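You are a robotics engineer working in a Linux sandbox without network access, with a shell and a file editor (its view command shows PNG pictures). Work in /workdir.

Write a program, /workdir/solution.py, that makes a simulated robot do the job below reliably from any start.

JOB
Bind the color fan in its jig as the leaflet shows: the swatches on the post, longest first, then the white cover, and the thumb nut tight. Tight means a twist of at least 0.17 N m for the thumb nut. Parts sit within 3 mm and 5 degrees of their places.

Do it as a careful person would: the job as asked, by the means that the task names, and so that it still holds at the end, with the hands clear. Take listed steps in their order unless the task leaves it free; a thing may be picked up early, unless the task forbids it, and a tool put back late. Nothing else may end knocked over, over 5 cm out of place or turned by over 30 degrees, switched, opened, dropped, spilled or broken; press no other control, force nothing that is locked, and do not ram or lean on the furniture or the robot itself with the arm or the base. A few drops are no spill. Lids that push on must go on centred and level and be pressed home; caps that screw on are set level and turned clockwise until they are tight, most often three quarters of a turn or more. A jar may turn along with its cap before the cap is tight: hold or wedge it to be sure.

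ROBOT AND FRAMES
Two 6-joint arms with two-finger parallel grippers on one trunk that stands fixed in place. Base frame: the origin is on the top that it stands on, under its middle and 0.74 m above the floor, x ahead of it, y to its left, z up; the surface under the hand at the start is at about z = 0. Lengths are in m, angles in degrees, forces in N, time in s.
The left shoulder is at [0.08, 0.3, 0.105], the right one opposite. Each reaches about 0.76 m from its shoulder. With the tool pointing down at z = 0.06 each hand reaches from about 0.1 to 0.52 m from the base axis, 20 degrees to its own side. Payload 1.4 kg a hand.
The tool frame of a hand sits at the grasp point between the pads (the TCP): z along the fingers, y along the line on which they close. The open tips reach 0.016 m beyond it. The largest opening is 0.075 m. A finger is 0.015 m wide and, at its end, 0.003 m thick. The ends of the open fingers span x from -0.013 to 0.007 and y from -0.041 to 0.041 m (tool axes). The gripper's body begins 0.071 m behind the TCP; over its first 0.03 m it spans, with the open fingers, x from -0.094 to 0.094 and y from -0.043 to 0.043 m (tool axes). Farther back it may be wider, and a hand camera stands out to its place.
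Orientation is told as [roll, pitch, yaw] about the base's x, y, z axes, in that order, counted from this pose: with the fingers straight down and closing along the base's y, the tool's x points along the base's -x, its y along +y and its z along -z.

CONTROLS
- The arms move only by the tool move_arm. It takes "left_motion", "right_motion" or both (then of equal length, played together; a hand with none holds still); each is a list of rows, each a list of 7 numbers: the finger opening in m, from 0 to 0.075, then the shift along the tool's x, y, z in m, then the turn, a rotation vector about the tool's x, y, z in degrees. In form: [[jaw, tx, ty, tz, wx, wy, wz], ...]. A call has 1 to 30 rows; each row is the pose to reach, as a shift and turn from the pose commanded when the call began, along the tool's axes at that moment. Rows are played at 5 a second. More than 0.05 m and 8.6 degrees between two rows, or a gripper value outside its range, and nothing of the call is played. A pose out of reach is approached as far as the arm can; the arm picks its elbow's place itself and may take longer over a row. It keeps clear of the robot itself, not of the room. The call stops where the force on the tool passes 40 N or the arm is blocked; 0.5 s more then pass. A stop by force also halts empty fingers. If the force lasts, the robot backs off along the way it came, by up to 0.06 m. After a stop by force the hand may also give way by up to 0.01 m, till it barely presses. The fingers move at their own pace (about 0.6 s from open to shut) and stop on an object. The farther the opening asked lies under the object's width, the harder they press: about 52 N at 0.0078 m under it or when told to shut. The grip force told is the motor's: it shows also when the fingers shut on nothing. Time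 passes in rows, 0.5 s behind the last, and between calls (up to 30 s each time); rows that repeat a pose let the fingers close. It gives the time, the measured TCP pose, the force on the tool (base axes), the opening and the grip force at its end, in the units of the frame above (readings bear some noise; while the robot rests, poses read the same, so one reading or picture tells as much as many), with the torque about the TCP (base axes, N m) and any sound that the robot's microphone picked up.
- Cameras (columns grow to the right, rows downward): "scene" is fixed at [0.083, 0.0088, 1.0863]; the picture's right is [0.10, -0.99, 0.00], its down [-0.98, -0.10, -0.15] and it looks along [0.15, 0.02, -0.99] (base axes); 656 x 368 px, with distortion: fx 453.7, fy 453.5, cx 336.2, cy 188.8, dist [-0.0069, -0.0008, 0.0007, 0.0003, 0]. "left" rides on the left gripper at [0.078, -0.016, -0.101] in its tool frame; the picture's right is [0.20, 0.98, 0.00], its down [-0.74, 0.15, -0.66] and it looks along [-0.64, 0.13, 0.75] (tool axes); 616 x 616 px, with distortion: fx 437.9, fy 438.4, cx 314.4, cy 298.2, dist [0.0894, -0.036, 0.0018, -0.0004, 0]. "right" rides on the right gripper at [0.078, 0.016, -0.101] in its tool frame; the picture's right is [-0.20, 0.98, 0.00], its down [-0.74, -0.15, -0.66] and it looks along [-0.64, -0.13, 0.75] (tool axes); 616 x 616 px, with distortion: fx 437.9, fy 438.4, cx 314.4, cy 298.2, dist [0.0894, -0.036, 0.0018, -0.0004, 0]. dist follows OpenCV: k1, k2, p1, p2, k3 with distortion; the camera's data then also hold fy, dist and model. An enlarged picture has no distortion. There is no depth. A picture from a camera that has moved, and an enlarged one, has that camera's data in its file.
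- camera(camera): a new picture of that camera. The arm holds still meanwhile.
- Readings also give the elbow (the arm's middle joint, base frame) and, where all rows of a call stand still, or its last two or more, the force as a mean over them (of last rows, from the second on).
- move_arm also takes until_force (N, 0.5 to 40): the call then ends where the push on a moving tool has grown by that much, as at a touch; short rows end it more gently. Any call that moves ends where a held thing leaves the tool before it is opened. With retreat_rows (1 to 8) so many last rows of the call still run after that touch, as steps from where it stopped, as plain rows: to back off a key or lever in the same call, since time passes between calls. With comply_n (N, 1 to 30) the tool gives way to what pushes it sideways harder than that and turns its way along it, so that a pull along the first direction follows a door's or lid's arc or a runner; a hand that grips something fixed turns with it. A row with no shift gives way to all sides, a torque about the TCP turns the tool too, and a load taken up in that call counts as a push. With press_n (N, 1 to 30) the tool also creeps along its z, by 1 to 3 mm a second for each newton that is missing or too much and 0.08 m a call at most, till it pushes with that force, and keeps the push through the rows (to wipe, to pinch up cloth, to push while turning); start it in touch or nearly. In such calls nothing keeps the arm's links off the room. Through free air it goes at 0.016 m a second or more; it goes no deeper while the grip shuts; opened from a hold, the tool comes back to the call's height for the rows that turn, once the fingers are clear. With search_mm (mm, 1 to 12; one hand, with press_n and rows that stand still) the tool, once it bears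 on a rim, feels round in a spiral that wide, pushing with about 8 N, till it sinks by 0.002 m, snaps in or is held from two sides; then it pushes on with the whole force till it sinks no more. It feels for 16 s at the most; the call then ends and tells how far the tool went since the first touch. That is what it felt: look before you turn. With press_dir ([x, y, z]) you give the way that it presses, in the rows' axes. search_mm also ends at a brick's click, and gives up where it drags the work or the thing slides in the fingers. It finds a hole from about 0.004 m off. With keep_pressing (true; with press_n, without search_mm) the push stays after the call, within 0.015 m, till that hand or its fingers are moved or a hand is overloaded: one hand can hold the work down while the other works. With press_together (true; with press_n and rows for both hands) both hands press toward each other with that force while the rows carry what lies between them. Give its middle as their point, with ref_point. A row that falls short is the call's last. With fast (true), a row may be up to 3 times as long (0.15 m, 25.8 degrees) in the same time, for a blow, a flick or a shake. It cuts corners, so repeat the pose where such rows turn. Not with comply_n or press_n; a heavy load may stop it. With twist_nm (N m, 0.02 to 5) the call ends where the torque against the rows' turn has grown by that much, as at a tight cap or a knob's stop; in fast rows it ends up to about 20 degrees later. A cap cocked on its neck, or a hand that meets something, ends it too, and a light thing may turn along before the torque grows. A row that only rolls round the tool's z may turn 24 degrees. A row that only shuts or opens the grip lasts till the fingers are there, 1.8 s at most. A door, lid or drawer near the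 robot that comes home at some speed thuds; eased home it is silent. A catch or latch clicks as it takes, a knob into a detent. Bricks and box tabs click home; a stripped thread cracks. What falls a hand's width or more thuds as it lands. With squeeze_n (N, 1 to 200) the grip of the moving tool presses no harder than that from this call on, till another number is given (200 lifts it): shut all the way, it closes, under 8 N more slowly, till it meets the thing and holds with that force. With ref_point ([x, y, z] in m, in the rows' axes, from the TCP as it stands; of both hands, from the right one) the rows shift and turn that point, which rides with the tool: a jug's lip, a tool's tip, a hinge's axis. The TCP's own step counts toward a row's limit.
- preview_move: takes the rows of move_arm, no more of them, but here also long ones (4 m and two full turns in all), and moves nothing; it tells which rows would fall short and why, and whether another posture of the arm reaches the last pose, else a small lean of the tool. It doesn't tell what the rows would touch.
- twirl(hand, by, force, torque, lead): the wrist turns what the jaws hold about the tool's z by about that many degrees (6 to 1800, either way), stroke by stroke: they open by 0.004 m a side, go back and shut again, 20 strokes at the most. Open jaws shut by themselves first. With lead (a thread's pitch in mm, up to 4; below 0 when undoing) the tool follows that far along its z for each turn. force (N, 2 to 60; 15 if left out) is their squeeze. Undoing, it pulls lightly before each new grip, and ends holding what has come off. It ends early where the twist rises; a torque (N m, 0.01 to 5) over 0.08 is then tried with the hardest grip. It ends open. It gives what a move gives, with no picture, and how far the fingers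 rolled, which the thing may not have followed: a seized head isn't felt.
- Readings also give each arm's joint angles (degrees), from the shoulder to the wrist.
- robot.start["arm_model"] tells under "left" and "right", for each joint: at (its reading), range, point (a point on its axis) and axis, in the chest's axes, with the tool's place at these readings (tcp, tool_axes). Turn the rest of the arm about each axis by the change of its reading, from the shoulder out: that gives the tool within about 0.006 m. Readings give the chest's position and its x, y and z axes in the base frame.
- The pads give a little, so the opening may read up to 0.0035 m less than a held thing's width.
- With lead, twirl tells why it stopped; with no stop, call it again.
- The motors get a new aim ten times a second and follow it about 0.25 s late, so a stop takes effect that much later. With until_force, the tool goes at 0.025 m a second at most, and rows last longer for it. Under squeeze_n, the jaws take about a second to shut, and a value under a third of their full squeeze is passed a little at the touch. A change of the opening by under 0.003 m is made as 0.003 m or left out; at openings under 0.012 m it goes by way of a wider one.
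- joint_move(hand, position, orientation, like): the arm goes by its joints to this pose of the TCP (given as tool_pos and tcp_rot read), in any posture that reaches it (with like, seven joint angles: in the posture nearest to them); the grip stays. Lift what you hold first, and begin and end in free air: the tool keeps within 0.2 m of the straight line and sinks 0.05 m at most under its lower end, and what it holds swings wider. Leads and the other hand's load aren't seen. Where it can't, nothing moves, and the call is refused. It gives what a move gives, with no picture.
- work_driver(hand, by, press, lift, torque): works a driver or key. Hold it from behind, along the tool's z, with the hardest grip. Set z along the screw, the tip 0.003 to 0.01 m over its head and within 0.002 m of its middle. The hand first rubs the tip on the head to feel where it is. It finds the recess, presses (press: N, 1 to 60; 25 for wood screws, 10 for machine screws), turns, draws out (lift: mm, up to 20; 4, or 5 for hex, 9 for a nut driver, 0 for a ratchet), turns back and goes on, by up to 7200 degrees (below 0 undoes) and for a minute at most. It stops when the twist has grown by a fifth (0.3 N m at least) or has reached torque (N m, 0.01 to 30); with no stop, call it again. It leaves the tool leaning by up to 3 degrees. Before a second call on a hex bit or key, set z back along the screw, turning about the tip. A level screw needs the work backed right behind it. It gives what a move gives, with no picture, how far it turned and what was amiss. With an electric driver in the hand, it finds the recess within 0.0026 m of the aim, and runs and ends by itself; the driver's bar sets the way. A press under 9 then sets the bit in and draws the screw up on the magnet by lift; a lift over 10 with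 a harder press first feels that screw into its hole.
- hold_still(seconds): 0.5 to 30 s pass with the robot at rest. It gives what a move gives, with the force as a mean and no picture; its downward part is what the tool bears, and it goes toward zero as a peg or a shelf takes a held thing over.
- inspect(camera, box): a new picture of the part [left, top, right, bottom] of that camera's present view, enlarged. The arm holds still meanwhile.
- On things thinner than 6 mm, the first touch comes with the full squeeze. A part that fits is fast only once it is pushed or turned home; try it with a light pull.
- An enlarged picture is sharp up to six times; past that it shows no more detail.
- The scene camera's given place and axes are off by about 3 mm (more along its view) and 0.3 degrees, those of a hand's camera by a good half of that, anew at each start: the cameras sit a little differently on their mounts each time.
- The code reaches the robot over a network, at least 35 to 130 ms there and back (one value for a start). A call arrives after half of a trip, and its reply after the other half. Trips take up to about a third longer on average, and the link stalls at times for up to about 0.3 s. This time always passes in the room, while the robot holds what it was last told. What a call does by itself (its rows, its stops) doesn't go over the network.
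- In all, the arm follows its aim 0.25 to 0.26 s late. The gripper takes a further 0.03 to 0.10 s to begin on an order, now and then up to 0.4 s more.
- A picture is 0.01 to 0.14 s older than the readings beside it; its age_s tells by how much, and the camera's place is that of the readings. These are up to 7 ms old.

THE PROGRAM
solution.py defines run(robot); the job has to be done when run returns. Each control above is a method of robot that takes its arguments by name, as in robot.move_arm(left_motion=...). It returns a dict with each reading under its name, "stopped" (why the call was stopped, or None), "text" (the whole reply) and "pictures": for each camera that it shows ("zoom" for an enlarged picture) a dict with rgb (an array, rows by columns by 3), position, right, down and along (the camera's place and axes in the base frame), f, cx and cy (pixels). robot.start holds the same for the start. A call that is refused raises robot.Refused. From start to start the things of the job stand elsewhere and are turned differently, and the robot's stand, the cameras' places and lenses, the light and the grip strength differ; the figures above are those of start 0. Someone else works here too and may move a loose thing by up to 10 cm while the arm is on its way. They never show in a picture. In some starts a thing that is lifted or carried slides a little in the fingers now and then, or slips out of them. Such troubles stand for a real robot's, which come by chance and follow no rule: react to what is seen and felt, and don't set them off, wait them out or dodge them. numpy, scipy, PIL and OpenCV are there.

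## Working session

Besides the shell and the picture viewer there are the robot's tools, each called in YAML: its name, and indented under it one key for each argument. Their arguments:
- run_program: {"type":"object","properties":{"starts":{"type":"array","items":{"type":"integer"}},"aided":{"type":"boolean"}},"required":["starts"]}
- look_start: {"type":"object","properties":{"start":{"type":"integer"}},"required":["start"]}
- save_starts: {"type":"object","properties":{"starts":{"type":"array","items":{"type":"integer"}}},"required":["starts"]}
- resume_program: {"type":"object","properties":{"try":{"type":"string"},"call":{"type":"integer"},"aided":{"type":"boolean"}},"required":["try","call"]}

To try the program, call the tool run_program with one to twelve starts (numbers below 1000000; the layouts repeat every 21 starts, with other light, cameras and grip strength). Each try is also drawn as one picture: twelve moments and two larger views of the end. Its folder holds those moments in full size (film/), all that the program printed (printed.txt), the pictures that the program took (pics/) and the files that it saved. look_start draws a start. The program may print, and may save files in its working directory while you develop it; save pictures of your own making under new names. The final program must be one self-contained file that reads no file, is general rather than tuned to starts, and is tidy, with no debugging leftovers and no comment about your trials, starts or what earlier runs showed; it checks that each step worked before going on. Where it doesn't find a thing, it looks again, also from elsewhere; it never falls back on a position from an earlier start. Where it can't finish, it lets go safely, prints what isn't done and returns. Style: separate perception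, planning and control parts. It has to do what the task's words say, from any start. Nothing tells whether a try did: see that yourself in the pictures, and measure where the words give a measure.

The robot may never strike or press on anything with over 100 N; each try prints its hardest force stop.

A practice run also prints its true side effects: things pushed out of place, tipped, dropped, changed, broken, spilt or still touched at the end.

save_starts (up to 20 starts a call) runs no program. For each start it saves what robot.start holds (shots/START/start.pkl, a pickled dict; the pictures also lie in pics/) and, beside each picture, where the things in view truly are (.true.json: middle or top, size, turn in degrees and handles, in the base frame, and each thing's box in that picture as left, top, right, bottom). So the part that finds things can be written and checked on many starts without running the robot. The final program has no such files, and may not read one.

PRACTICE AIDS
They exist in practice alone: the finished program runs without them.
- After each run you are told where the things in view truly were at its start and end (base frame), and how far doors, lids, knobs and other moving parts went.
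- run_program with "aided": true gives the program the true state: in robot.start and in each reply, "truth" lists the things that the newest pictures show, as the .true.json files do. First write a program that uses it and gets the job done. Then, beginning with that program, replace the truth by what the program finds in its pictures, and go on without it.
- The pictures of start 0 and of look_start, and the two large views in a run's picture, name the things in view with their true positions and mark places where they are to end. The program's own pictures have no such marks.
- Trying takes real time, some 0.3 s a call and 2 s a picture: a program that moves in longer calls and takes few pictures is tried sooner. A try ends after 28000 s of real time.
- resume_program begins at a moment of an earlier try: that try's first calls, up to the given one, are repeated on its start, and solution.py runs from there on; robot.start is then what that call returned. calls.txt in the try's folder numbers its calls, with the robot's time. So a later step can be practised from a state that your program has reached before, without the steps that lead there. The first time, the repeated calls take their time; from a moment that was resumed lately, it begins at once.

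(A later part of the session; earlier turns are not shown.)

```bash
cd /workdir; cat dev/p2_fit.py dev/p3_outline.py
```

```text
# --------------------------------------------------------------------------------------
# Perception: pictures and the fitting of outlines
# --------------------------------------------------------------------------------------

class Picture:
    """A picture with its camera; `hidden` marks the pixels that the robot itself covers."""

    def __init__(self, data):
        self.rgb = np.ascontiguousarray(data["rgb"], np.float32)
        axes = np.array([data["right"], data["down"], data["along"]]).T
        self.pose = frame(Rotation.from_matrix(axes).as_matrix(), data["position"])
        self.focal = np.array([data["f"], data.get("fy", data["f"])])
        self.centre = np.array([data["cx"], data["cy"]])
        self.dist = data.get("dist")
        self.hidden = np.zeros(self.rgb.shape[:2], np.uint8)

    def pixels(self, points):
        """Where points, given in the camera's frame, appear."""
        xy = points[..., :2] / np.maximum(points[..., 2:], 1e-3)
        if self.dist is not None:
            k1, k2, p1, p2, k3 = self.dist
            x, y = xy[..., 0], xy[..., 1]
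            r2 = np.minimum(x * x + y * y, 1.5)
            gain = 1 + r2 * (k1 + r2 * (k2 + r2 * k3))
            xy = np.stack([x * gain + 2 * p1 * x * y + p2 * (r2 + 2 * x * x),
                           y * gain + p1 * (r2 + 2 * y * y) + 2 * p2 * x * y], -1)
        return np.clip(xy * self.focal + self.centre, -2e4, 2e4)

    def colours(self, pixels):
        grid = pixels.reshape(len(pixels), -1, 2).astype(np.float32)
        found = cv2.remap(self.rgb, grid, None, cv2.INTER_LINEAR, borderMode=cv2.BORDER_REPLICATE)
        return found.reshape(pixels.shape[:-1] + (3,))

    def shows(self, pixels, hidden=None):
        hidden = self.hidden if hidden is None else hidden
        u, v = np.moveaxis(np.rint(pixels).astype(int), -1, 0)
        height, width = hidden.shape
        inside = (u >= 1) & (v >= 1) & (u < width - 1) & (v < height - 1)
        return inside & (hidden[np.clip(v, 0, height - 1), np.clip(u, 0, width - 1)] == 0)

    def table_colour(self):
        """The middle one of the picture's greyish colours."""
        colours = self.rgb[::4, ::4][self.hidden[::4, ::4] == 0]
        high, low = colours.max(1), colours.min(1)
        grey = colours[(high > 50) & (low > 0.66 * high)]
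        return np.median(grey, 0) if len(grey) > 100 else np.full(3, 128.0)

    def hide(self, bodies, margin):
        """Mark convex bodies, given in the map's frame, as hidden."""
        self.hidden = self.covered_by([carry(inverse(self.pose), b) for b in bodies], margin)

    def covered_by(self, bodies, margin=0.0):
        """`hidden` with convex bodies added, each given by points in the camera's frame."""
        mask = self.hidden.copy()
        for body in bodies:
            body = body[body[:, 2] > 0.01]
            if len(body) < 3:
                continue
            hull = cv2.convexHull(np.rint(self.pixels(body)).astype(np.int32))
            cv2.fillConvexPoly(mask, hull, 1)
            width = int(2 * margin * self.focal[0] / body[:, 2].mean())
            if width:
                cv2.polylines(mask, [hull], True, 1, min(width, 200))
        return mask


# Points on edges, with the edge's direction and the way from the inside to the outside.
# `measure` turns colours into a number that falls by about one across such an edge.
Edges = namedtuple("Edges", "name points along outward measure")
Fit = namedtuple("Fit", "pose covariance found expected")


def ring_edges(name, centre, radius, measure, inward=False, count=16):
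    outward = circle(1.0, count)
    return Edges(name, centre + radius * outward, np.cross(Z, outward),
                 -outward if inward else outward, measure)


def line_edges(name, start, end, outward, measure, pitch=0.002):
    start, end = np.array(start, float), np.array(end, float)
    count = max(2, int(np.linalg.norm(end - start) / pitch + 0.3))
    points = start + (np.arange(count)[:, None] + 0.5) / count * (end - start)
    return Edges(name, points, np.tile(unit(end - start), (count, 1)),
                 np.tile(outward, (count, 1)), measure)


def some_edges(edges, keep):
    return edges._replace(points=edges.points[keep], along=edges.along[keep],
                          outward=edges.outward[keep])


def trace_edges(picture, pose, edges, reach, hidden):
    """Search across each edge point, `reach` metres to either side, for the edge in the picture.

    Returns the points in view, the edge's pixels, its normals and which were found.
    """
    points = carry(pose, edges.points)
    pixels = picture.pixels(points)
    along = unit(picture.pixels(carry(pose, edges.points + 1e-4 * edges.along)) - pixels)
    normal = along[:, ::-1] * [1, -1]
    outward = picture.pixels(carry(pose, edges.points + 1e-4 * edges.outward)) - pixels
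    normal *= np.where(np.sum(normal * outward, 1) < 0, -1, 1)[:, None]
    seen = (points[:, 2] > 0.02) & picture.shows(pixels + 4 * normal, hidden) \
        & picture.shows(pixels - 4 * normal, hidden)
    if not seen.any():
        return None
    pixels, along, normal = pixels[seen], along[seen], normal[seen]
    width = np.clip(reach * picture.focal[0] / points[seen, 2], 1.5, 60)[:, None]
    steps = np.arange(-np.ceil(width.max()) - 4, np.ceil(width.max()) + 4.1, 0.5)
    across = pixels[:, None] + steps[:, None] * normal[:, None]
    colours = np.mean([picture.colours(across + k * along[:, None]) for k in (-1.5, 0, 1.5)], 0)
    offsets = np.arange(-3, 3.1, 0.5)
    kernel = -offsets * np.exp(-0.5 * (offsets / 1.2) ** 2)
    kernel /= kernel[kernel > 0].sum()
    fall = cv2.filter2D(edges.measure(colours).astype(np.float32), -1, kernel[None],
                        borderType=cv2.BORDER_REPLICATE)
    peak = np.zeros(fall.shape, bool)
    peak[:, 1:-1] = (fall[:, 1:-1] >= fall[:, :-2]) & (fall[:, 1:-1] > fall[:, 2:])
    usable = peak & (np.abs(steps) <= width) & picture.shows(across, hidden)
    rating = np.where(usable, fall * np.exp(-0.5 * (steps / width) ** 2), 0)
    best = np.clip(rating.argmax(1), 1, len(steps) - 2)
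    rows = np.arange(len(best))
    before, top, after = (fall[rows, best + k] for k in (-1, 0, 1))
    fine = 0.25 * (before - after) / np.minimum(before - 2 * top + after, -1e-6)
    where = steps[best] + np.clip(fine, -0.5, 0.5)
    found = (rating[rows, best] > 0) & (top > 0.15)
    return edges.points[seen], pixels + where[:, None] * normal, normal, found


def fit_outline(picture, outline, prior, covariance, reaches, bodies=(), hidden=None, start=None):
    """The pose of a thing in the camera's frame that lays its edges on those in the picture.

    `outline(eye, reach)` gives the edges as seen from the point `eye` of the thing's frame;
    `bodies` are convex bodies in that frame which hide some of them.
    """
    pose = prior if start is None else start
    belief = np.linalg.inv(covariance)
    result = Fit(pose, covariance, {}, {})
    for reach in reaches:
        mask = picture.covered_by([carry(pose, body) for body in bodies], 0.0007)
        if hidden is not None:
            mask |= hidden
        traced = [(edges.name, trace_edges(picture, pose, edges, reach, mask))
                  for edges in outline(inverse(pose)[:3, 3], reach) if len(edges.points)]
        traced = [(name, trace) for name, trace in traced if trace is not None]
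        if not traced:
            break
        names = np.concatenate([[name] * len(trace[0]) for name, trace in traced])
        points, pixels, normal, found = (np.concatenate(c) for c in zip(*[t for _, t in traced]))
        per_metre = picture.focal[0] / carry(pose, points)[:, 2]

        def misses(guess):
            return np.sum((picture.pixels(carry(guess, points)) - pixels) * normal, 1)

        for share in (1.0, 0.6, 0.4, 0.3, 0.25):
            miss = misses(pose)
            slopes = np.array([misses(pose @ from_step(s * 1e-5)) - miss
                               for s in np.eye(6)]).T / 1e-5
            scale = np.maximum(share * reach * per_metre, 0.7)
            weight = found / (1 + (miss / scale) ** 2) ** 2 / np.maximum(0.5 * scale, 1.0) ** 2
            knowledge = belief + slopes.T @ (slopes * weight[:, None])
            pull = belief @ to_step(inverse(prior) @ pose) + slopes.T @ (weight * miss)
            pose = pose @ from_step(-np.linalg.solve(knowledge, pull))
        good = found & (np.abs(misses(pose)) < np.maximum(0.0004 * per_metre, 1.0))
        kinds = sorted(set(names))
        result = Fit(pose, np.linalg.inv(knowledge),
                     {kind: int(good[names == kind].sum()) for kind in kinds},
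                     {kind: int((names == kind).sum()) for kind in kinds})
    return result


def agreement(fit, *kinds):
    """The share of the expected edge points that were found where the fit puts them."""
    kinds = kinds or fit.expected
    return sum(fit.found.get(k, 0) for k in kinds) / max(1, sum(fit.expected.get(k, 0) for k in kinds))


# --------------------------------------------------------------------------------------
# Perception: colours and outlines of the things
# --------------------------------------------------------------------------------------

# Hue, its tolerance and the range of saturation, with the table's colour counted as grey.
TINTS = {"red": (0, 11, 0.42, 1.1), "orange": (20, 8, 0.60, 1.1), "yellow": (45, 9, 0.50, 1.1),
         "green": (129, 35, 0.25, 1.1), "blue": (227, 30, 0.35, 1.1),
         "brass": (39, 10, 0.50, 1.1), "wood": (30, 11, 0.27, 0.62)}


def ramp(values, middle, width):
    return np.clip(0.5 + (values - middle) / width, 0, 1)


def hsv_of(colours):
    rows = np.ascontiguousarray(colours, np.float32).reshape(-1, 1, 3)
    return np.moveaxis(cv2.cvtColor(rows, cv2.COLOR_RGB2HSV).reshape(colours.shape), -1, 0)


def evidence(name, colours, darkest=0.2):
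    """From 0 to 1, how well colours (relative to the table's) suit a named one."""
    hue, saturation, value = hsv_of(colours)
    if name == "white":  # brighter than the table, and less green
        rosy = np.minimum(colours[..., 0], colours[..., 2]) / np.maximum(colours[..., 1], 0.01) - 1
        return ramp(value + 3 * np.clip(rosy, -0.02, 0.04), 1.2, 0.16) * ramp(-saturation, -0.22, 0.1)
    if name == "black":
        return ramp(-value, -0.65, 0.2) * ramp(-saturation, -0.35, 0.1)
    middle, tolerance, least, most = TINTS[name]
    return ramp(-np.abs(wrap(hue - middle)), -tolerance, 0.5 * tolerance) * ramp(value, darkest, 0.1) \
        * ramp(saturation, least, 0.12) * ramp(-saturation, -most, 0.12)


def woodiness(colours):
    return (colours[..., 0] - colours[..., 2]) / 100


def greyness(colours):
    return 3 * colours.min(-1) / (colours.max(-1) + 5) + colours.min(-1) / 100


def darkness(colours):
    return -2 * np.log(colours.mean(-1) + 5)


def contrast(colours):
    """The measure that best parts the two sides of the edge near the middle of each row."""
    middle = colours.shape[1] // 2
    change = colours[:, middle - 9:middle - 3].mean(1) - colours[:, middle + 4:middle + 10].mean(1)
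    size = np.linalg.norm(change, axis=1, keepdims=True)
    return np.einsum("ijk,ik->ij", colours, unit(change) / np.maximum(size, 35.0))


def fingertip_outline(gap):
    """The edges of the two fingertips that the hand's own camera sees, in the tool's frame."""
    edges = []
    for side in (-1, 1):
        for out, *ends in [(1, (0.0055, 0.0032, 0.014), (0.0062, 0.0048, 0.002)),
                           (-1, (0.004, 0, TIP), (-0.004, 0, TIP)),
                           (-1, (-0.0066, 0, 0.0145), (-0.0195, 0, 0.0))]:
            start, end = (np.array(ends) + gap / 2 * Y) * [1, side, 1]
            edges.append(line_edges("finger", start, end, out * side * Y, darkness, 0.0012))
    return lambda eye, reach: edges


def jig_outline(eye, reach):
    """The edges of the jig's wood: round the plate, the pocket and the screws; and the pins' tops."""
    def sides(xs, y):
        return [(np.array([xs[0], -y, 0]), np.array([xs[0], y, 0]), -X),
                (np.array([xs[1], -y, 0]), np.array([xs[1], y, 0]), X),
                (np.array([xs[0], y, 0]), np.array([xs[1], y, 0]), Y),
                (np.array([xs[0], -y, 0]), np.array([xs[1], -y, 0]), -Y)]

    edges = []
    for start, end, out in sides(PLATE_X, PLATE_Y):
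        height = PLATE_BEVEL if (eye - start) @ out > 0 else PLATE_TOP - PLATE_BEVEL
        ray = unit(np.array([(eye - start) @ out, eye[2] - height]))
        offset = height * Z + PLATE_BEVEL * ((ray[1] - 1) * out - ray[0] * Z)
        edges.append(line_edges("end" if out[0] else "side", start + offset, end + offset, out,
                                woodiness, 0.002 if out[0] else 0.003))
    for start, end, out in sides(POCKET_X, POCKET_Y):
        edges.append(line_edges("pocket", start + POCKET_TOP * Z, end + POCKET_TOP * Z, -out,
                                woodiness, 0.002 if out[0] else 0.004))
    if reach < 0.004:
        edges += [ring_edges("end", at, 0.004, woodiness, inward=True) for at in SCREWS]
    if reach < 0.0015:
        edges += [ring_edges("pin", pin + PIN_TOP * Z, PIN_TOP_RADIUS, contrast) for pin in PINS]
    elif reach < 0.004:
        edges += [ring_edges("pin", pin + PIN_TOP * Z, PIN_TOP_RADIUS, greyness) for pin in PINS]
    return edges


def leaflet_outline(table):
    """The foot and the lower halves of the sides of the leaflet's board."""
    def paper(colours):
        return evidence("white", colours / table)

    half, (x, z) = LEAFLET_WIDTH / 2, np.multiply(LEAFLET_TOP, 0.6)
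    edges = [line_edges("foot", (0, -half, 0), (0, half, 0), -X, paper, 0.008)]
    edges += [line_edges("side", (0, side * half, 0), (x, side * half, z), side * Y, paper, 0.005)
              for side in (-1, 1)]
    return lambda eye, reach: edges


def meets_drum(eye, points, drum):
    """Whether the lines from the eye through these points meet a drum that stands on the z axis."""
    rays = points - eye + 1e-9
    nearest = -(rays[:, :2] @ eye[:2]) / np.sum(rays[:, :2] ** 2, 1)
    limits = np.sort((np.array([drum.low, drum.high]) - eye[2]) / rays[:, 2:], 1)
    return np.linalg.norm(eye[:2] + np.clip(nearest, *limits.T)[:, None] * rays[:, :2], axis=1) < drum.radius


def nut_outline(table):
    """The nut's silhouette from any side, found by its colour; from close by also its inner edges.

    From a low angle its flat faces look pale, so that the colour does not tell their edges.
    """
    def tint(colours):
        return evidence(NUT.colour, colours / table, 0.1)

    def outline(eye, reach):
        fine, edges = reach < 0.0015, []
        measure, near = contrast if fine else tint, WHEEL if eye[2] > NUT.foot else COLLAR
        for drum, other, height, face in ((WHEEL, COLLAR, WHEEL.high, Z), (WHEEL, COLLAR, WHEEL.low, -Z),
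                                          (COLLAR, WHEEL, COLLAR.low, -Z)):
            ring = ring_edges("side", height * Z, drum.radius, measure, count=int(drum.radius / 0.00023))
            view = unit(eye - ring.points)
            on_side, on_face = np.sum(view * ring.outward, 1), view @ face
            overlaps = meets_drum(eye, ring.points, other)
            ring = ring._replace(outward=unit(ring.outward + face))
            is_border = ((on_side > 0) != (on_face > 0)) & ~overlaps
            edges.append(some_edges(ring, is_border & (fine | (on_face < 0) | (on_face > 0.45))))
            if fine:
                is_brink = (on_face > 0.08) & np.where(overlaps, drum is near, on_side > 0.18)
                edges.append(some_edges(ring, is_brink)._replace(name="brink"))
        for (drum, other), side in itertools.product(((WHEEL, COLLAR), (COLLAR, WHEEL)), (-1, 1)):
            out = side * unit(np.cross(Z, eye))
            line = line_edges("side", drum.radius * out + drum.low * Z, drum.radius * out + drum.high * Z, out, measure)
            edges.append(some_edges(line, ~meets_drum(eye, line.points, other)))
        for height, face, radius in ((NUT.height, Z, HOLE_RADIUS), (0.0, -Z, COLLAR_BORE)):
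            if fine and unit(eye - height * Z) @ face > 0.08:
                edges.append(ring_edges("hole", height * Z, radius, contrast, True, 24))
        return edges
    return outline


def swatch_outline(part, table):
    """A swatch's silhouette, found by its colour; from close by also its top face and its hole."""
    def tint(colours):
        if part.colour == "white":
            return 3 * np.log(colours.min(-1) + 10)
        return evidence(part.colour, colours / table, 0.1)

    points, outward = rim_of(part)
    along = np.cross(Z, outward)
    ends = np.abs(outward[:, 0]) > 0.5
    top = points + part.height * Z

    def outline(eye, reach):
        facing = np.sum(unit(eye - points) * outward, 1)
        fine = reach < 0.0015
        rim = Edges("side", np.where(facing[:, None] > 0, points, top), along, outward, contrast if fine else tint)
        edges = [some_edges(rim, ~ends), some_edges(rim, ends)._replace(name="end")]
        if fine:
            edges.append(some_edges(Edges("brink", top, along, outward, contrast), facing > 0.5))
            if unit(eye - part.height * Z)[2] > 0.08:
                edges.append(ring_edges("hole", part.height * Z, HOLE_RADIUS, contrast, True, 24))
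        return edges
    return outline


def part_outline(part, table):
    return nut_outline(table) if part is NUT else swatch_outline(part, table)


def colour_share(picture, part, pose, table):
    """The share of a part that has the part's colour, of what is in view."""
    points, outward = rim_of(part)
    inner = carry(pose, points - 0.004 * outward + (part.foot + part.height) / 2 * Z)
    pixels = picture.pixels(inner)
    seen = picture.shows(pixels) & (inner[:, 2] > 0.02)
    if seen.sum() < 8:
        return 0.0
    colours = picture.colours(pixels[seen]) / table
    if part.colour == "white":
        _, saturation, value = hsv_of(colours)
        return np.mean((saturation < 0.25) & (value > 0.5))
    return evidence(part.colour, colours, 0.1).mean()


# --------------------------------------------------------------------------------------
# Perception: finding things from above
# --------------------------------------------------------------------------------------

class TopView:
    """Pictures laid onto a square of a level plane, in colours relative to the table's."""

    def __init__(self, pictures, tables, centre, reach, pitch):
        self.pitch, self.height = pitch, centre[2]
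        self.corner = np.array(centre[:2]) - reach
        steps = np.arange(0, 2 * reach, pitch)
        grid = np.dstack([*np.meshgrid(steps, steps), 0 * np.add.outer(steps, steps)])
        grid += [*self.corner, self.height]
        self.colours = np.ones(grid.shape, np.float32)
        self.seen = np.zeros(grid.shape[:2], bool)
        for picture, table in zip(pictures, tables):
            points = carry(inverse(picture.pose), grid)
            pixels = picture.pixels(points)
            fresh = picture.shows(pixels) & (points[..., 2] > 0.02) & ~self.seen
            self.colours[fresh] = picture.colours(pixels)[fresh] / table
            self.seen |= fresh

    def cells(self, points):
        return (np.asarray(points)[..., :2] - self.corner) / self.pitch

    def sample(self, layer, points):
        cells = self.cells(points).astype(np.float32).reshape(-1, points.shape[-2], 2)
        found = cv2.remap(layer.astype(np.float32), cells, None, cv2.INTER_LINEAR)
        return found.reshape(points.shape[:-1])

    def ignore(self, points):
        """Count the convex area round these points as not seen."""
        mask = np.ones(self.seen.shape, np.uint8)
        cv2.fillConvexPoly(mask, cv2.convexHull(np.rint(self.cells(points)).astype(np.int32)), 0)
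        self.seen &= mask > 0

    def layer(self, name):
        """The evidence for a colour; white is told against the brightness round about."""
        colours = self.colours
        if name == "white":
            _, saturation, value = hsv_of(colours)
            grey = np.where(self.seen & (saturation < 0.2), value, 1.0)
            light = cv2.medianBlur(np.clip(100 * grey, 30, 255).astype(np.uint8),
                                   int(0.045 / self.pitch) * 2 + 1)
            colours = colours * (100 / light)[..., None]
        return evidence(name, colours) * self.seen

    def match(self, patches, yaws, within=None):
        """The best place for a pattern of (layer, (x0, x1, y0, y1), weight) rectangles."""
        size = int(max(np.hypot(max(-x0, x1), max(-y0, y1)) for _, (x0, x1, y0, y1), _ in patches)
                   / self.pitch) + 2
        top, left, bottom, right = within or (0, 0, *self.seen.shape)
        x, y = np.meshgrid(*[np.arange(-size, size + 1) * self.pitch] * 2)
        layers = {id(layer): np.pad(layer.astype(np.float32), size)[top:bottom + 2 * size, left:right + 2 * size]
                  for layer, _, _ in patches}
        best = (-np.inf, None)
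        for yaw in yaws:
            cos, sin = np.cos(np.radians(yaw)), np.sin(np.radians(yaw))
            u, v = cos * x + sin * y, cos * y - sin * x
            kernels = dict.fromkeys(layers, 0)
            for layer, (x0, x1, y0, y1), weight in patches:
                inside = ramp(np.minimum(u - x0, x1 - u), 0, self.pitch) \
                    * ramp(np.minimum(v - y0, y1 - v), 0, self.pitch)
                kernels[id(layer)] = kernels[id(layer)] + weight * inside * self.pitch ** 2
            score = sum(cv2.matchTemplate(layers[k], kernels[k].astype(np.float32), cv2.TM_CCORR)
                        for k in layers)
            row, column = np.unravel_index(score.argmax(), score.shape)
            if score[row, column] > best[0]:
                place = self.corner + self.pitch * np.array([left + column, top + row])
                best = (float(score[row, column]), flat((*place, 0), yaw))
        return best

    def blobs(self, layer, area, margin):
        """Windows round the largest patches of a layer, each with the direction of its length."""
        solid = cv2.morphologyEx((layer > 0.5).astype(np.uint8), cv2.MORPH_OPEN, np.ones((3, 3)))
        _, labels, stats, _ = cv2.connectedComponentsWithStats(solid)
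        margin = int(margin / self.pitch)
        for label in 1 + np.argsort(-stats[1:, 4])[:6]:
            left, top, width, height, count = stats[label]
            if count * self.pitch ** 2 > area:
                yield (max(top - margin, 0), max(left - margin, 0),
                       min(top + height + margin, len(layer)), min(left + width + margin, len(layer)))


def best_of(matches, least):
    score, pose = max(matches, key=lambda match: match[0], default=(-np.inf, None))
    return (score, pose) if score > least else (0.0, None)


def match_anywhere(view, patches, window):
    """Match a pattern that looks the same from both ends, first roughly and then finely."""
    yaw = yaw_of(view.match(patches, np.arange(0, 180, 9), window)[1])
    return view.match(patches, yaw + np.arange(-6, 7, 1.0), window)


def find_part(view, part):
    """A score and the level pose of a part whose top lies about in the view's plane."""
    layer = view.layer(part.colour)
    fits = (2 * layer - 1) * view.seen
    x, y = part.length / 2, part.width / 2
    area = part.length * part.width
    if part is NUT:
        gap, band = 0.018, 0.026
        alone = [(layer, (-band, band, -band, band), -0.5 / (band ** 2 - gap ** 2)),
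                 (layer, (-gap, gap, -gap, gap), 0.5 / (band ** 2 - gap ** 2))]
        cores = [(fits, (-0.0095, 0.0095, -half, half), 0.25 / 0.0095 / half) for half in (0.0095, 0.006)]
        matches = [view.match([core] + alone, range(0, 180, 30), window)  # lying flat, or on its rim
                   for core in cores for window in view.blobs(layer, 0.25 * area, 0.01)]
    else:
        patches = [(fits, (-x, x, -y, y), 1 / area),
                   (layer, (-x - 0.012, x + 0.012, -y - 0.012, y + 0.012), -1 / area),
                   (layer, (-x - 0.002, x + 0.002, -y - 0.002, y + 0.002), 1 / area)]
        matches = [match_anywhere(view, patches, w) for w in view.blobs(layer, 0.15 * area, 0.04)]
    score, middle = best_of(matches, 0.3)
    if middle is None:
        return 0.0, None
    poses = [middle @ turn(Z, yaw) @ shift(part.back - x, 0, view.height - part.height)
             for yaw in (0, 180)]
    return score, max(poses, key=lambda pose: hole_score(view, layer, pose))


def hole_score(view, layer, pose):
    """How much a spot near the pose's origin looks like a hole; 0.3 where it is not seen."""
    centres = carry(pose, box_corners(np.arange(-0.004, 0.0041, 0.001), (-0.002, 0, 0.002), (0,)))
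    if view.sample(view.seen, centres).min() < 0.5:
        return 0.3
    shade = layer * ramp(hsv_of(view.colours)[2] / np.median(
        view.sample(hsv_of(view.colours)[2], centres[:, None] + circle(0.008))), 0.7, 0.4)
    ring = view.sample(shade, centres[:, None] + circle(0.007))
    core = view.sample(shade, centres[:, None] + circle(0.0015, 6))
    return (np.percentile(ring, 15, axis=1) - core.mean(1)).max()


def find_jig(view):
    """The jig's pose, from a view at the height of its pocket; None if it is not seen."""
    wood, black = view.layer("wood"), view.layer("black")
    fits = (2 * wood - 1) * view.seen
    x, y = np.ptp(PLATE_X) / 2, PLATE_Y
    pocket = np.array([-1, 1, 0, 0]) * np.ptp(POCKET_X) / 2 + np.array([0, 0, -1, 1]) * POCKET_Y
    area = 4 * x * y
    patches = [(fits, (-x, x, -y, y), 1 / area), (fits, pocket, -1 / area), (black, pocket, 1 / area),
               (wood, (-x - 0.02, x + 0.02, -y - 0.02, y + 0.02), -1 / area),
               (wood, (-x - 0.006, x + 0.006, -y - 0.006, y + 0.006), 1 / area)]
    _, middle = best_of([match_anywhere(view, patches, w) for w in view.blobs(wood, 0.1 * area, 0.03)], 0.3)
    if middle is None:
        return None
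    jig = middle @ shift(-np.mean(PLATE_X))
    return max(jig, jig @ END_FOR_END, key=lambda pose: post_score(view, pose))


def post_score(view, jig):
    """How much the back cover's black is broken round the place of the post."""
    points = carry(jig, box_corners(np.arange(-0.011, 0.021, 0.001), np.arange(-0.012, 0.0121, 0.001), (0,)))
    if view.sample(view.seen, points).mean() < 0.9:
        return 0.1
    value = view.sample(hsv_of(view.colours)[2], points)
    return np.ptp(np.percentile(value, [1, 99])) / np.median(value) - 0.2


def find_leaflet(view):
    """The leaflet's pose, from a view of the table; None if its foot is not seen."""
    white = evidence("white", view.colours) * view.seen
    paper = (2 * np.maximum(white, ramp(hsv_of(view.colours)[1], 0.3, 0.1) * 0.8) - 1) * view.seen
    half = LEAFLET_WIDTH / 2
    patches = [(paper, (0, 0.02, -half, half), 0.4), (paper, (0.02, 0.15, -half, half), 0.3),
               (paper, (-0.02, 0, -half, half), -0.3), (white, (-0.10, -0.02, -half, half), -1.0),
               (white, (0, 0.02, half, half + 0.03), -0.06), (white, (0, 0.02, -half - 0.03, -half), -0.06)]
    patches = [(layer, (x0, x1, y0, y1), weight / (x1 - x0) / (y1 - y0))
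               for layer, (x0, x1, y0, y1), weight in patches]
    matches = [view.match(patches, [yaw]) for yaw in np.arange(-80, 81, 2.0)]
    facing = [(score, pose) for score, pose in matches if unit(pose[:3, 3]) @ pose[:3, 0] > 0.3]
    return best_of(facing, 0.4)[1]
```

```bash
cd /workdir; cat dev/p3b_map.py dev/p4_arm.py
```

```text
# --------------------------------------------------------------------------------------
# Perception: measuring things
# --------------------------------------------------------------------------------------

ROUGH = (0.018, 0.012, 0.008, 0.005, 0.003, 0.002, 0.001, 0.001)
COARSE = (0.008, 0.005, 0.003, 0.002, 0.001, 0.001)
FINE = (0.003, 0.002, 0.001, 0.0007)


def tiles_of(picture):
    """Regions of the scene camera's picture that, enlarged, show the arms' reach at 0.8 px a millimetre."""
    size = np.array(picture.rgb.shape[1::-1])
    points = carry(inverse(picture.pose), box_corners((0.02, 0.75), (-0.75, 0.55), (0,)))
    pixels = np.clip(picture.pixels(points), 0, size)
    low, high = pixels.min(0), pixels.max(0)
    tile = size / np.clip(800 * points[:, 2].mean() / picture.focal[0], 1, 6)
    starts = [np.linspace(a, b - width, int(np.ceil((b - a) / width - 0.1))) if b - a > width else [max(0, b - width)]
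              for a, b, width in zip(low, high, tile)]
    return [[int(u), int(v), int(u + tile[0]), int(v + tile[1])] for u, v in itertools.product(*starts)]


def measure_mount(picture, mount, gap):
    """The camera's true pose in the tool's frame, from an enlarged picture of the fingertips."""
    fit = fit_outline(picture, fingertip_outline(gap), inverse(mount), spread(0.0015, 0.03, 0.03),
                      (0.004, 0.002, 0.001, 0.0005))
    return inverse(fit.pose) if agreement(fit) > 0.6 else mount


def measure_leaflet(pictures, tables):
    """The leaflet's pose from pictures of the scene camera; None if it is not seen."""
    guess = find_leaflet(TopView(pictures, tables, (0.3, 0, 0), 0.8, 0.005))
    if guess is None:
        return None
    fits = [(fit_outline(picture, leaflet_outline(table), inverse(picture.pose) @ guess,
                         spread((0.01, 0.02, 0.001), 0.2, 2), (0.03, 0.015, 0.008, 0.004)), picture)
            for picture, table in zip(pictures, tables)]
    fit, picture = min(fits, key=lambda pair: np.trace(pair[0].covariance[:2, :2]))
    pose = picture.pose @ fit.pose
    return flat((*pose[:2, 3], 0), yaw_of(pose))


def measure_part(picture, part, guess, covariance, reaches=FINE, hidden=None):
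    """Fit a part near a guess. Both poses are in the map's frame."""
    outline = part_outline(part, picture.table_colour)
    fit = fit_outline(picture, outline, inverse(picture.pose) @ guess, covariance, reaches, hidden=hidden)
    return fit._replace(pose=picture.pose @ fit.pose)


def measure_nut(picture, guess):
    """Fit the nut near a guess, in whichever way it may lie there."""
    place, from_middle = shift(*carry(guess, middle_of(NUT))), shift(*-middle_of(NUT))
    turns = [(0, 0), (0, 180), *itertools.product(range(0, 360, 30), (50, 90))]
    poses = [guess] + [place @ turn(Z, yaw) @ turn(Y, lean) @ from_middle for yaw, lean in turns]
    fits = [measure_part(picture, NUT, pose, spread(0.008, 8, 4), COARSE) for pose in poses]
    return max(fits, key=lambda fit: sum(fit.found.values()) - 0.6 * sum(fit.expected.values()))


def is_plain(picture, part, fit):
    """Whether the picture bears out a fit: the sides, an end or the hole, and the colour."""
    colour = colour_share(picture, part, inverse(picture.pose) @ fit.pose, picture.table_colour)
    if part is NUT:
        return agreement(fit) > 0.65 and colour > 0.6
    return agreement(fit, "side") > 0.55 and max(agreement(fit, "end"), agreement(fit, "hole")) > 0.5 and colour > 0.4


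def has_moved(picture, before, after):
    """Whether two poses of a part differ in what a picture tells well: across the view, and in their turn."""
    across = np.cross(unit(before[:3, 3] - picture.pose[:3, 3]), (after - before)[:3, 3])
    return np.linalg.norm(across) > 0.0006 or gap_between(before, after)[1] > 1.5


def region_round(picture, point, size):
    """A square region of the picture round a point of the map."""
    limit = np.array(picture.rgb.shape[1::-1]) - size
    corner = np.clip(picture.pixels(carry(inverse(picture.pose), point)) - size / 2, 0, limit).astype(int)
    return [*corner.tolist(), *(corner + size).tolist()]


def measure_jig(picture, guess, covariance, stack, reaches=FINE, hidden=None):
    """Fit the jig near a guess; None if too little of it is seen there."""
    bodies = [body_of(part) + part.seat * Z for part in stack]
    fits = []
    for along in reaches[0] * np.array([0, -1, 1, -2, 2]):
        fits.append(fit_outline(picture, jig_outline, inverse(picture.pose) @ guess @ shift(along),
                                covariance, reaches, bodies, hidden))
        if agreement(fits[-1], "end", "pin") > 0.8:
            break
    fit = max(fits, key=lambda fit: agreement(fit, "end", "pin"))
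    ends = sum(fit.expected.get(kind, 0) for kind in ("end", "pin"))
    if agreement(fit) < 0.6 or sum(fit.found.values()) < 25 or (ends > 15 and agreement(fit, "end", "pin") < 0.5):
        return None
    return fit._replace(pose=picture.pose @ fit.pose)


# --------------------------------------------------------------------------------------
# Perception: the map
# --------------------------------------------------------------------------------------

class Map:
    """Where the things were last seen."""

    def __init__(self):
        self.jig = self.leaflet = None
        self.loose = {}   # parts that are not on the post yet, with their poses
        self.rests = {}   # the poses in which swatches lay on the drying rests
        self.stack = []   # parts on the post
        self.nut_height = POST_TOP  # the least that the nut has had on the post

    @property
    def nut_is_threaded(self):
        return self.nut_height < NUT.seat + 0.004

    def is_on_post(self, part, pose):
        """Whether a part in this pose has the post in its hole."""
        if part is NUT and self.nut_is_threaded:
            return True
        x, y, z = carry(inverse(self.jig), pose[:3, 3])
        return np.hypot(x, y) < 0.006 and z < entry_of(part) and lean_of(pose) < 15

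    def add_to_stack(self, part):
        self.stack.append(part)
        del self.loose[part]

    def hide_leaflet(self, picture):
        if self.leaflet is not None:
            picture.hide([carry(self.leaflet, leaflet_body())], 0.01)

    def read_overview(self, pictures):
        """Take in pictures of the scene camera; where they overlap, the earlier ones count."""
        tables = [np.median([picture.table_colour for picture in pictures], 0)] * len(pictures)
        if self.leaflet is None:
            self.leaflet = measure_leaflet(pictures, tables)
        for picture in pictures:
            self.hide_leaflet(picture)
        self.read_view(TopView(pictures, tables, (0.3, 0, 0.015), 0.8, 0.0015))

    def read_picture(self, picture):
        """Take in a picture of a hand's camera."""
        self.hide_leaflet(picture)
        eye, ray = picture.pose[:3, 3], picture.pose[:3, 2]
        centre = eye + ray * eye[2] / max(-ray[2], 0.7)
        self.read_view(TopView([picture], [picture.table_colour], (*centre[:2], 0.015), 0.3, 0.0015))

    def read_view(self, view):
        if self.jig is None:
            self.jig = find_jig(view)
        for part in PARTS:
            if part in self.stack:
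                continue
            score, pose = self.match(view, part)
            if score > 0.6:
                self.loose[part] = shift(z=(0 if part is NUT else RAIL_TOP) - pose[2, 3]) @ pose
                if part is not NUT:
                    self.rests.setdefault(part, self.loose[part])

    def match(self, view, part):
        """find_part; the search for the nut leaves out the swatches whose colours are like brass."""
        if part is NUT:
            for swatch in (swatch for swatch in SWATCHES if swatch.colour in ("orange", "yellow")):
                pose, margin = (self.jig, 0.008) if swatch in self.stack else (self.loose.get(swatch), 0.022)
                if pose is not None:
                    points, outward = rim_of(swatch)
                    view.ignore(carry(pose, points + margin * outward))
        return find_part(view, part)

    def locate(self, picture, part):
        """Look for a part round its last place, lying at any height or leaning. Gives a Fit or None."""
        self.hide_leaflet(picture)
        last = self.loose[part]
        centre = carry(last, middle_of(part))

        def guesses():
            yield last
            for height in (last[2, 3], 0.0, 0.014, 0.028, 0.042):
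                view = TopView([picture], [picture.table_colour], (*centre[:2], height + part.height), 0.18, 0.0012)
                yield self.match(view, part)[1]

        fits = []
        for pose in guesses():
            if pose is not None:
                fit = measure_nut(picture, pose) if part is NUT \
                    else measure_part(picture, part, pose, spread(0.008, 8, 4), COARSE)
                if is_plain(picture, part, fit):
                    fits.append(fit)
                    if agreement(fit) > 0.9 and agreement(fit, "hole") > 0.5:
                        break
        return max(fits, key=lambda fit: agreement(fit) - gap_between(fit.pose, at_rest(part, fit.pose))[1] / 200,
                   default=None)

    def note_part(self, part, pose):
        """Keep a measured pose. Tells whether the part lies flat on the table or on a rest."""
        rest = at_rest(part, pose)
        height = ((pose - rest) @ shift(*middle_of(part)))[2, 3]
        support = RAIL_TOP if height > RAIL_TOP / 2 and part is not NUT else 0.0
        lies_flat = gap_between(pose, rest)[1] < (12 if part is NUT else 4) and abs(height - support) < 0.007 \
            and not self.is_on_post(part, pose)
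        self.loose[part] = shift(z=support) @ rest if lies_flat else pose
        if lies_flat and support:
            self.rests[part] = self.loose[part]
        return lies_flat


# --------------------------------------------------------------------------------------
# Planning: the arm
# --------------------------------------------------------------------------------------

JOINTS = [0, 1, 3, 4, 5, 6]

# The robot keeps the axis of an arm's base out of these spheres round the hand: x, y, z, radius.
GUARD = np.array([(-0.020, 0, -0.055, 0.128), (0.060, 0, -0.040, 0.099)]
                 + [(x, y, z, 0.101) for x, z in ((-0.045, -0.07), (-0.04, -0.11)) for y in (-0.03, 0.03)]
                 + [(-0.010, y, -0.050, 0.096) for y in (-0.03, 0.03)])
SHOULDER_HEIGHT = 0.105
STRETCHED = 30  # with the elbow straighter than this, the joints' friction reads as a large force on the tool


class Arm:
    """Kinematics of one arm, and a running estimate of how it differs from its readings.

    `errors` holds six joint offsets (radians), two factors for the sag under the arm's own
    weight, and the shift of the arm's base against the frame in which the things are mapped.
    """

    def __init__(self, model, chest):
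        self.reference = np.radians(np.array(model["at"])[JOINTS])
        self.limits = np.radians(np.array(model["range"])[JOINTS])
        self.limits[2, 0] = np.radians(STRETCHED)
        self.points = np.array(model["point"])[JOINTS] + chest
        self.axes = unit(np.array(model["axis"])[JOINTS])
        self.tool = frame(Rotation.from_matrix(np.array(model["tool_axes"]).T).as_matrix(),
                          np.array(model["tcp"]) + chest)
        self.base = self.points[0] * [1, 1, 0]
        self.forget()

    def forget(self):
        """Go back to what is known of such an arm before it has been watched."""
        self.errors = np.r_[np.radians([0, -0.8, 0, -0.8, 0, 0, 0.1, 0.5]), 0, 0, 0]
        self.doubt = np.diag(np.r_[np.radians([1, 1, 1.2, 2, 2.5, 3, 0.05, 0.3]),
                                   0.007, 0.007, 0.002] ** 2)

    def chain(self, angles):
        """Tool poses, joint points and joint axes for rows of joint angles."""
        angles = np.atleast_2d(angles)
        pose = np.tile(np.eye(4), (len(angles), 1, 1))
        points, axes = np.zeros((2, len(angles), 6, 3))
        for j, (point, axis) in enumerate(zip(self.points, self.axes)):
            axes[:, j] = pose[:, :3, :3] @ axis
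            points[:, j] = pose[:, :3, :3] @ point + pose[:, :3, 3]
            joint = np.tile(np.eye(4), (len(angles), 1, 1))
            turned = np.outer(angles[:, j] - self.reference[j], axis)
            joint[:, :3, :3] = Rotation.from_rotvec(turned).as_matrix()
            joint[:, :3, 3] = point - joint[:, :3, :3] @ point
            pose = pose @ joint
        return pose @ self.tool, points, axes

    def bend(self, angles, errors):
        """By how much the links are turned further than the motors read."""
        tool, points, axes = self.chain(angles)
        gripper = tool[:, :3, 3] - 0.11 * tool[:, :3, 2]
        hand = [(4.4, points[:, 4]), (8.8, gripper)]
        links = [(11.8, points[:, 1:3].mean(1)), (9.8, points[:, 2:4].mean(1))]
        bend = np.tile(errors[:6], (len(tool), 1))
        for j, factor, weights in ((1, errors[6], links + hand), (3, errors[7], hand)):
            torque = sum(np.cross(at - points[:, j], -newtons * Z) for newtons, at in weights)
            bend[:, j] += factor * np.sum(torque * axes[:, j], 1)
        return bend

    def posture(self, angles, errors=None):
        """True tool poses and joint points for rows of motor angles."""
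        errors = self.errors if errors is None else errors
        tool, points, _ = self.chain(np.atleast_2d(angles) + self.bend(angles, errors))
        return shift(*errors[8:]) @ tool, points + errors[8:]

    def true_pose(self, angles, read, errors=None):
        return self.posture(angles, errors)[0][0] @ inverse(self.chain(angles)[0][0]) @ read

    def bodies(self, angles):
        """Convex bodies, in the map's frame, that cover the arm."""
        tool, points = self.posture(angles)
        cube = 0.042 * box_corners((-1, 1), (-1, 1), (-1, 1))
        links = [np.vstack([a + cube, b + cube]) for a, b in zip(points[0], points[0, 1:])]
        hand = [box_corners((-0.10, 0.012), (-0.07, 0.07), (-0.17, TIP)),
                box_corners((0, 0.105), (-0.035, 0.035), (-0.13, -0.09))]
        return links + [carry(tool[0], body) for body in hand]

    def solve(self, poses):
        """Motor angles for true tool poses, and the room to the nearest joint limit in degrees."""
        goals = shift(*-self.errors[8:]) @ np.array(poses).reshape(-1, 4, 4)
        angles = self.first_guess(goals)
        for _ in range(14):
            tool, points, axes = self.chain(angles)
            twist = Rotation.from_matrix(goals[:, :3, :3] @ tool[:, :3, :3].transpose(0, 2, 1))
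            miss = np.c_[goals[:, :3, 3] - tool[:, :3, 3], 0.2 * twist.as_rotvec()]
            rates = np.concatenate([np.cross(axes, tool[:, None, :3, 3] - points), 0.2 * axes], 2)
            step = np.linalg.solve(rates @ rates.transpose(0, 2, 1) + 1e-5 * np.eye(6),
                                   rates @ miss[..., None])[..., 0]
            angles += step * 0.5 / np.maximum(np.abs(step).max(1, keepdims=True), 0.5)
        angles[:, 5] = np.radians(wrap(np.degrees(angles[:, 5])))
        angles -= self.bend(angles, self.errors)
        room = np.degrees(np.minimum(angles - self.limits[:, 0], self.limits[:, 1] - angles).min(1))
        return angles, np.where(np.linalg.norm(miss, axis=1) < 3e-4, room, -90.0)

    def leeway(self, angles):
        """For rows of motor angles, how far the hand is from where the robot would stop it short of the base."""
        tools = self.chain(angles)[0]
        centres = GUARD[:, :3] @ tools[:, :3, :3].transpose(0, 2, 1) + tools[:, None, :3, 3] - self.base
        centres[..., 2] = np.maximum(centres[..., 2] - SHOULDER_HEIGHT, 0)
        return (np.linalg.norm(centres, axis=2) - GUARD[:, 3]).min(1)

    def first_guess(self, goals):
        wrist = goals[:, :3, 3] - 0.166 * goals[:, :3, 2] - self.base
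        bearing = np.arctan2(wrist[:, 1], wrist[:, 0])
        roll = np.arctan2(-goals[:, 1, 0], -goals[:, 0, 0]) - bearing
        angles = np.tile(np.radians([0.0, 20, 85, 65, 90, 0]), (len(goals), 1))
        angles[:, 0] = bearing * np.sign(self.axes[0, 2])
        angles[:, 5] = np.radians(wrap(np.degrees(roll))) * -np.sign(self.axes[0, 2])
        return angles

    def learn(self, angles, read, thing_in_tool, thing, covariance):
        """Refine `errors` from the sight of a thing whose pose is known within `covariance`."""
        def miss(errors):
            return to_step(inverse(thing) @ self.true_pose(angles, read, errors) @ thing_in_tool)

        now = miss(self.errors)
        slopes = np.array([miss(self.errors + 1e-5 * s) - now for s in np.eye(11)]).T / 1e-5
        total = slopes @ self.doubt @ slopes.T + covariance + spread(0.0012, 0.35, 0.35)
        if now @ np.linalg.solve(total, now) > 60:
            return
        gain = self.doubt @ slopes.T @ np.linalg.inv(total)
        self.errors = self.errors - gain @ now
        self.doubt = self.doubt - gain @ slopes @ self.doubt
```

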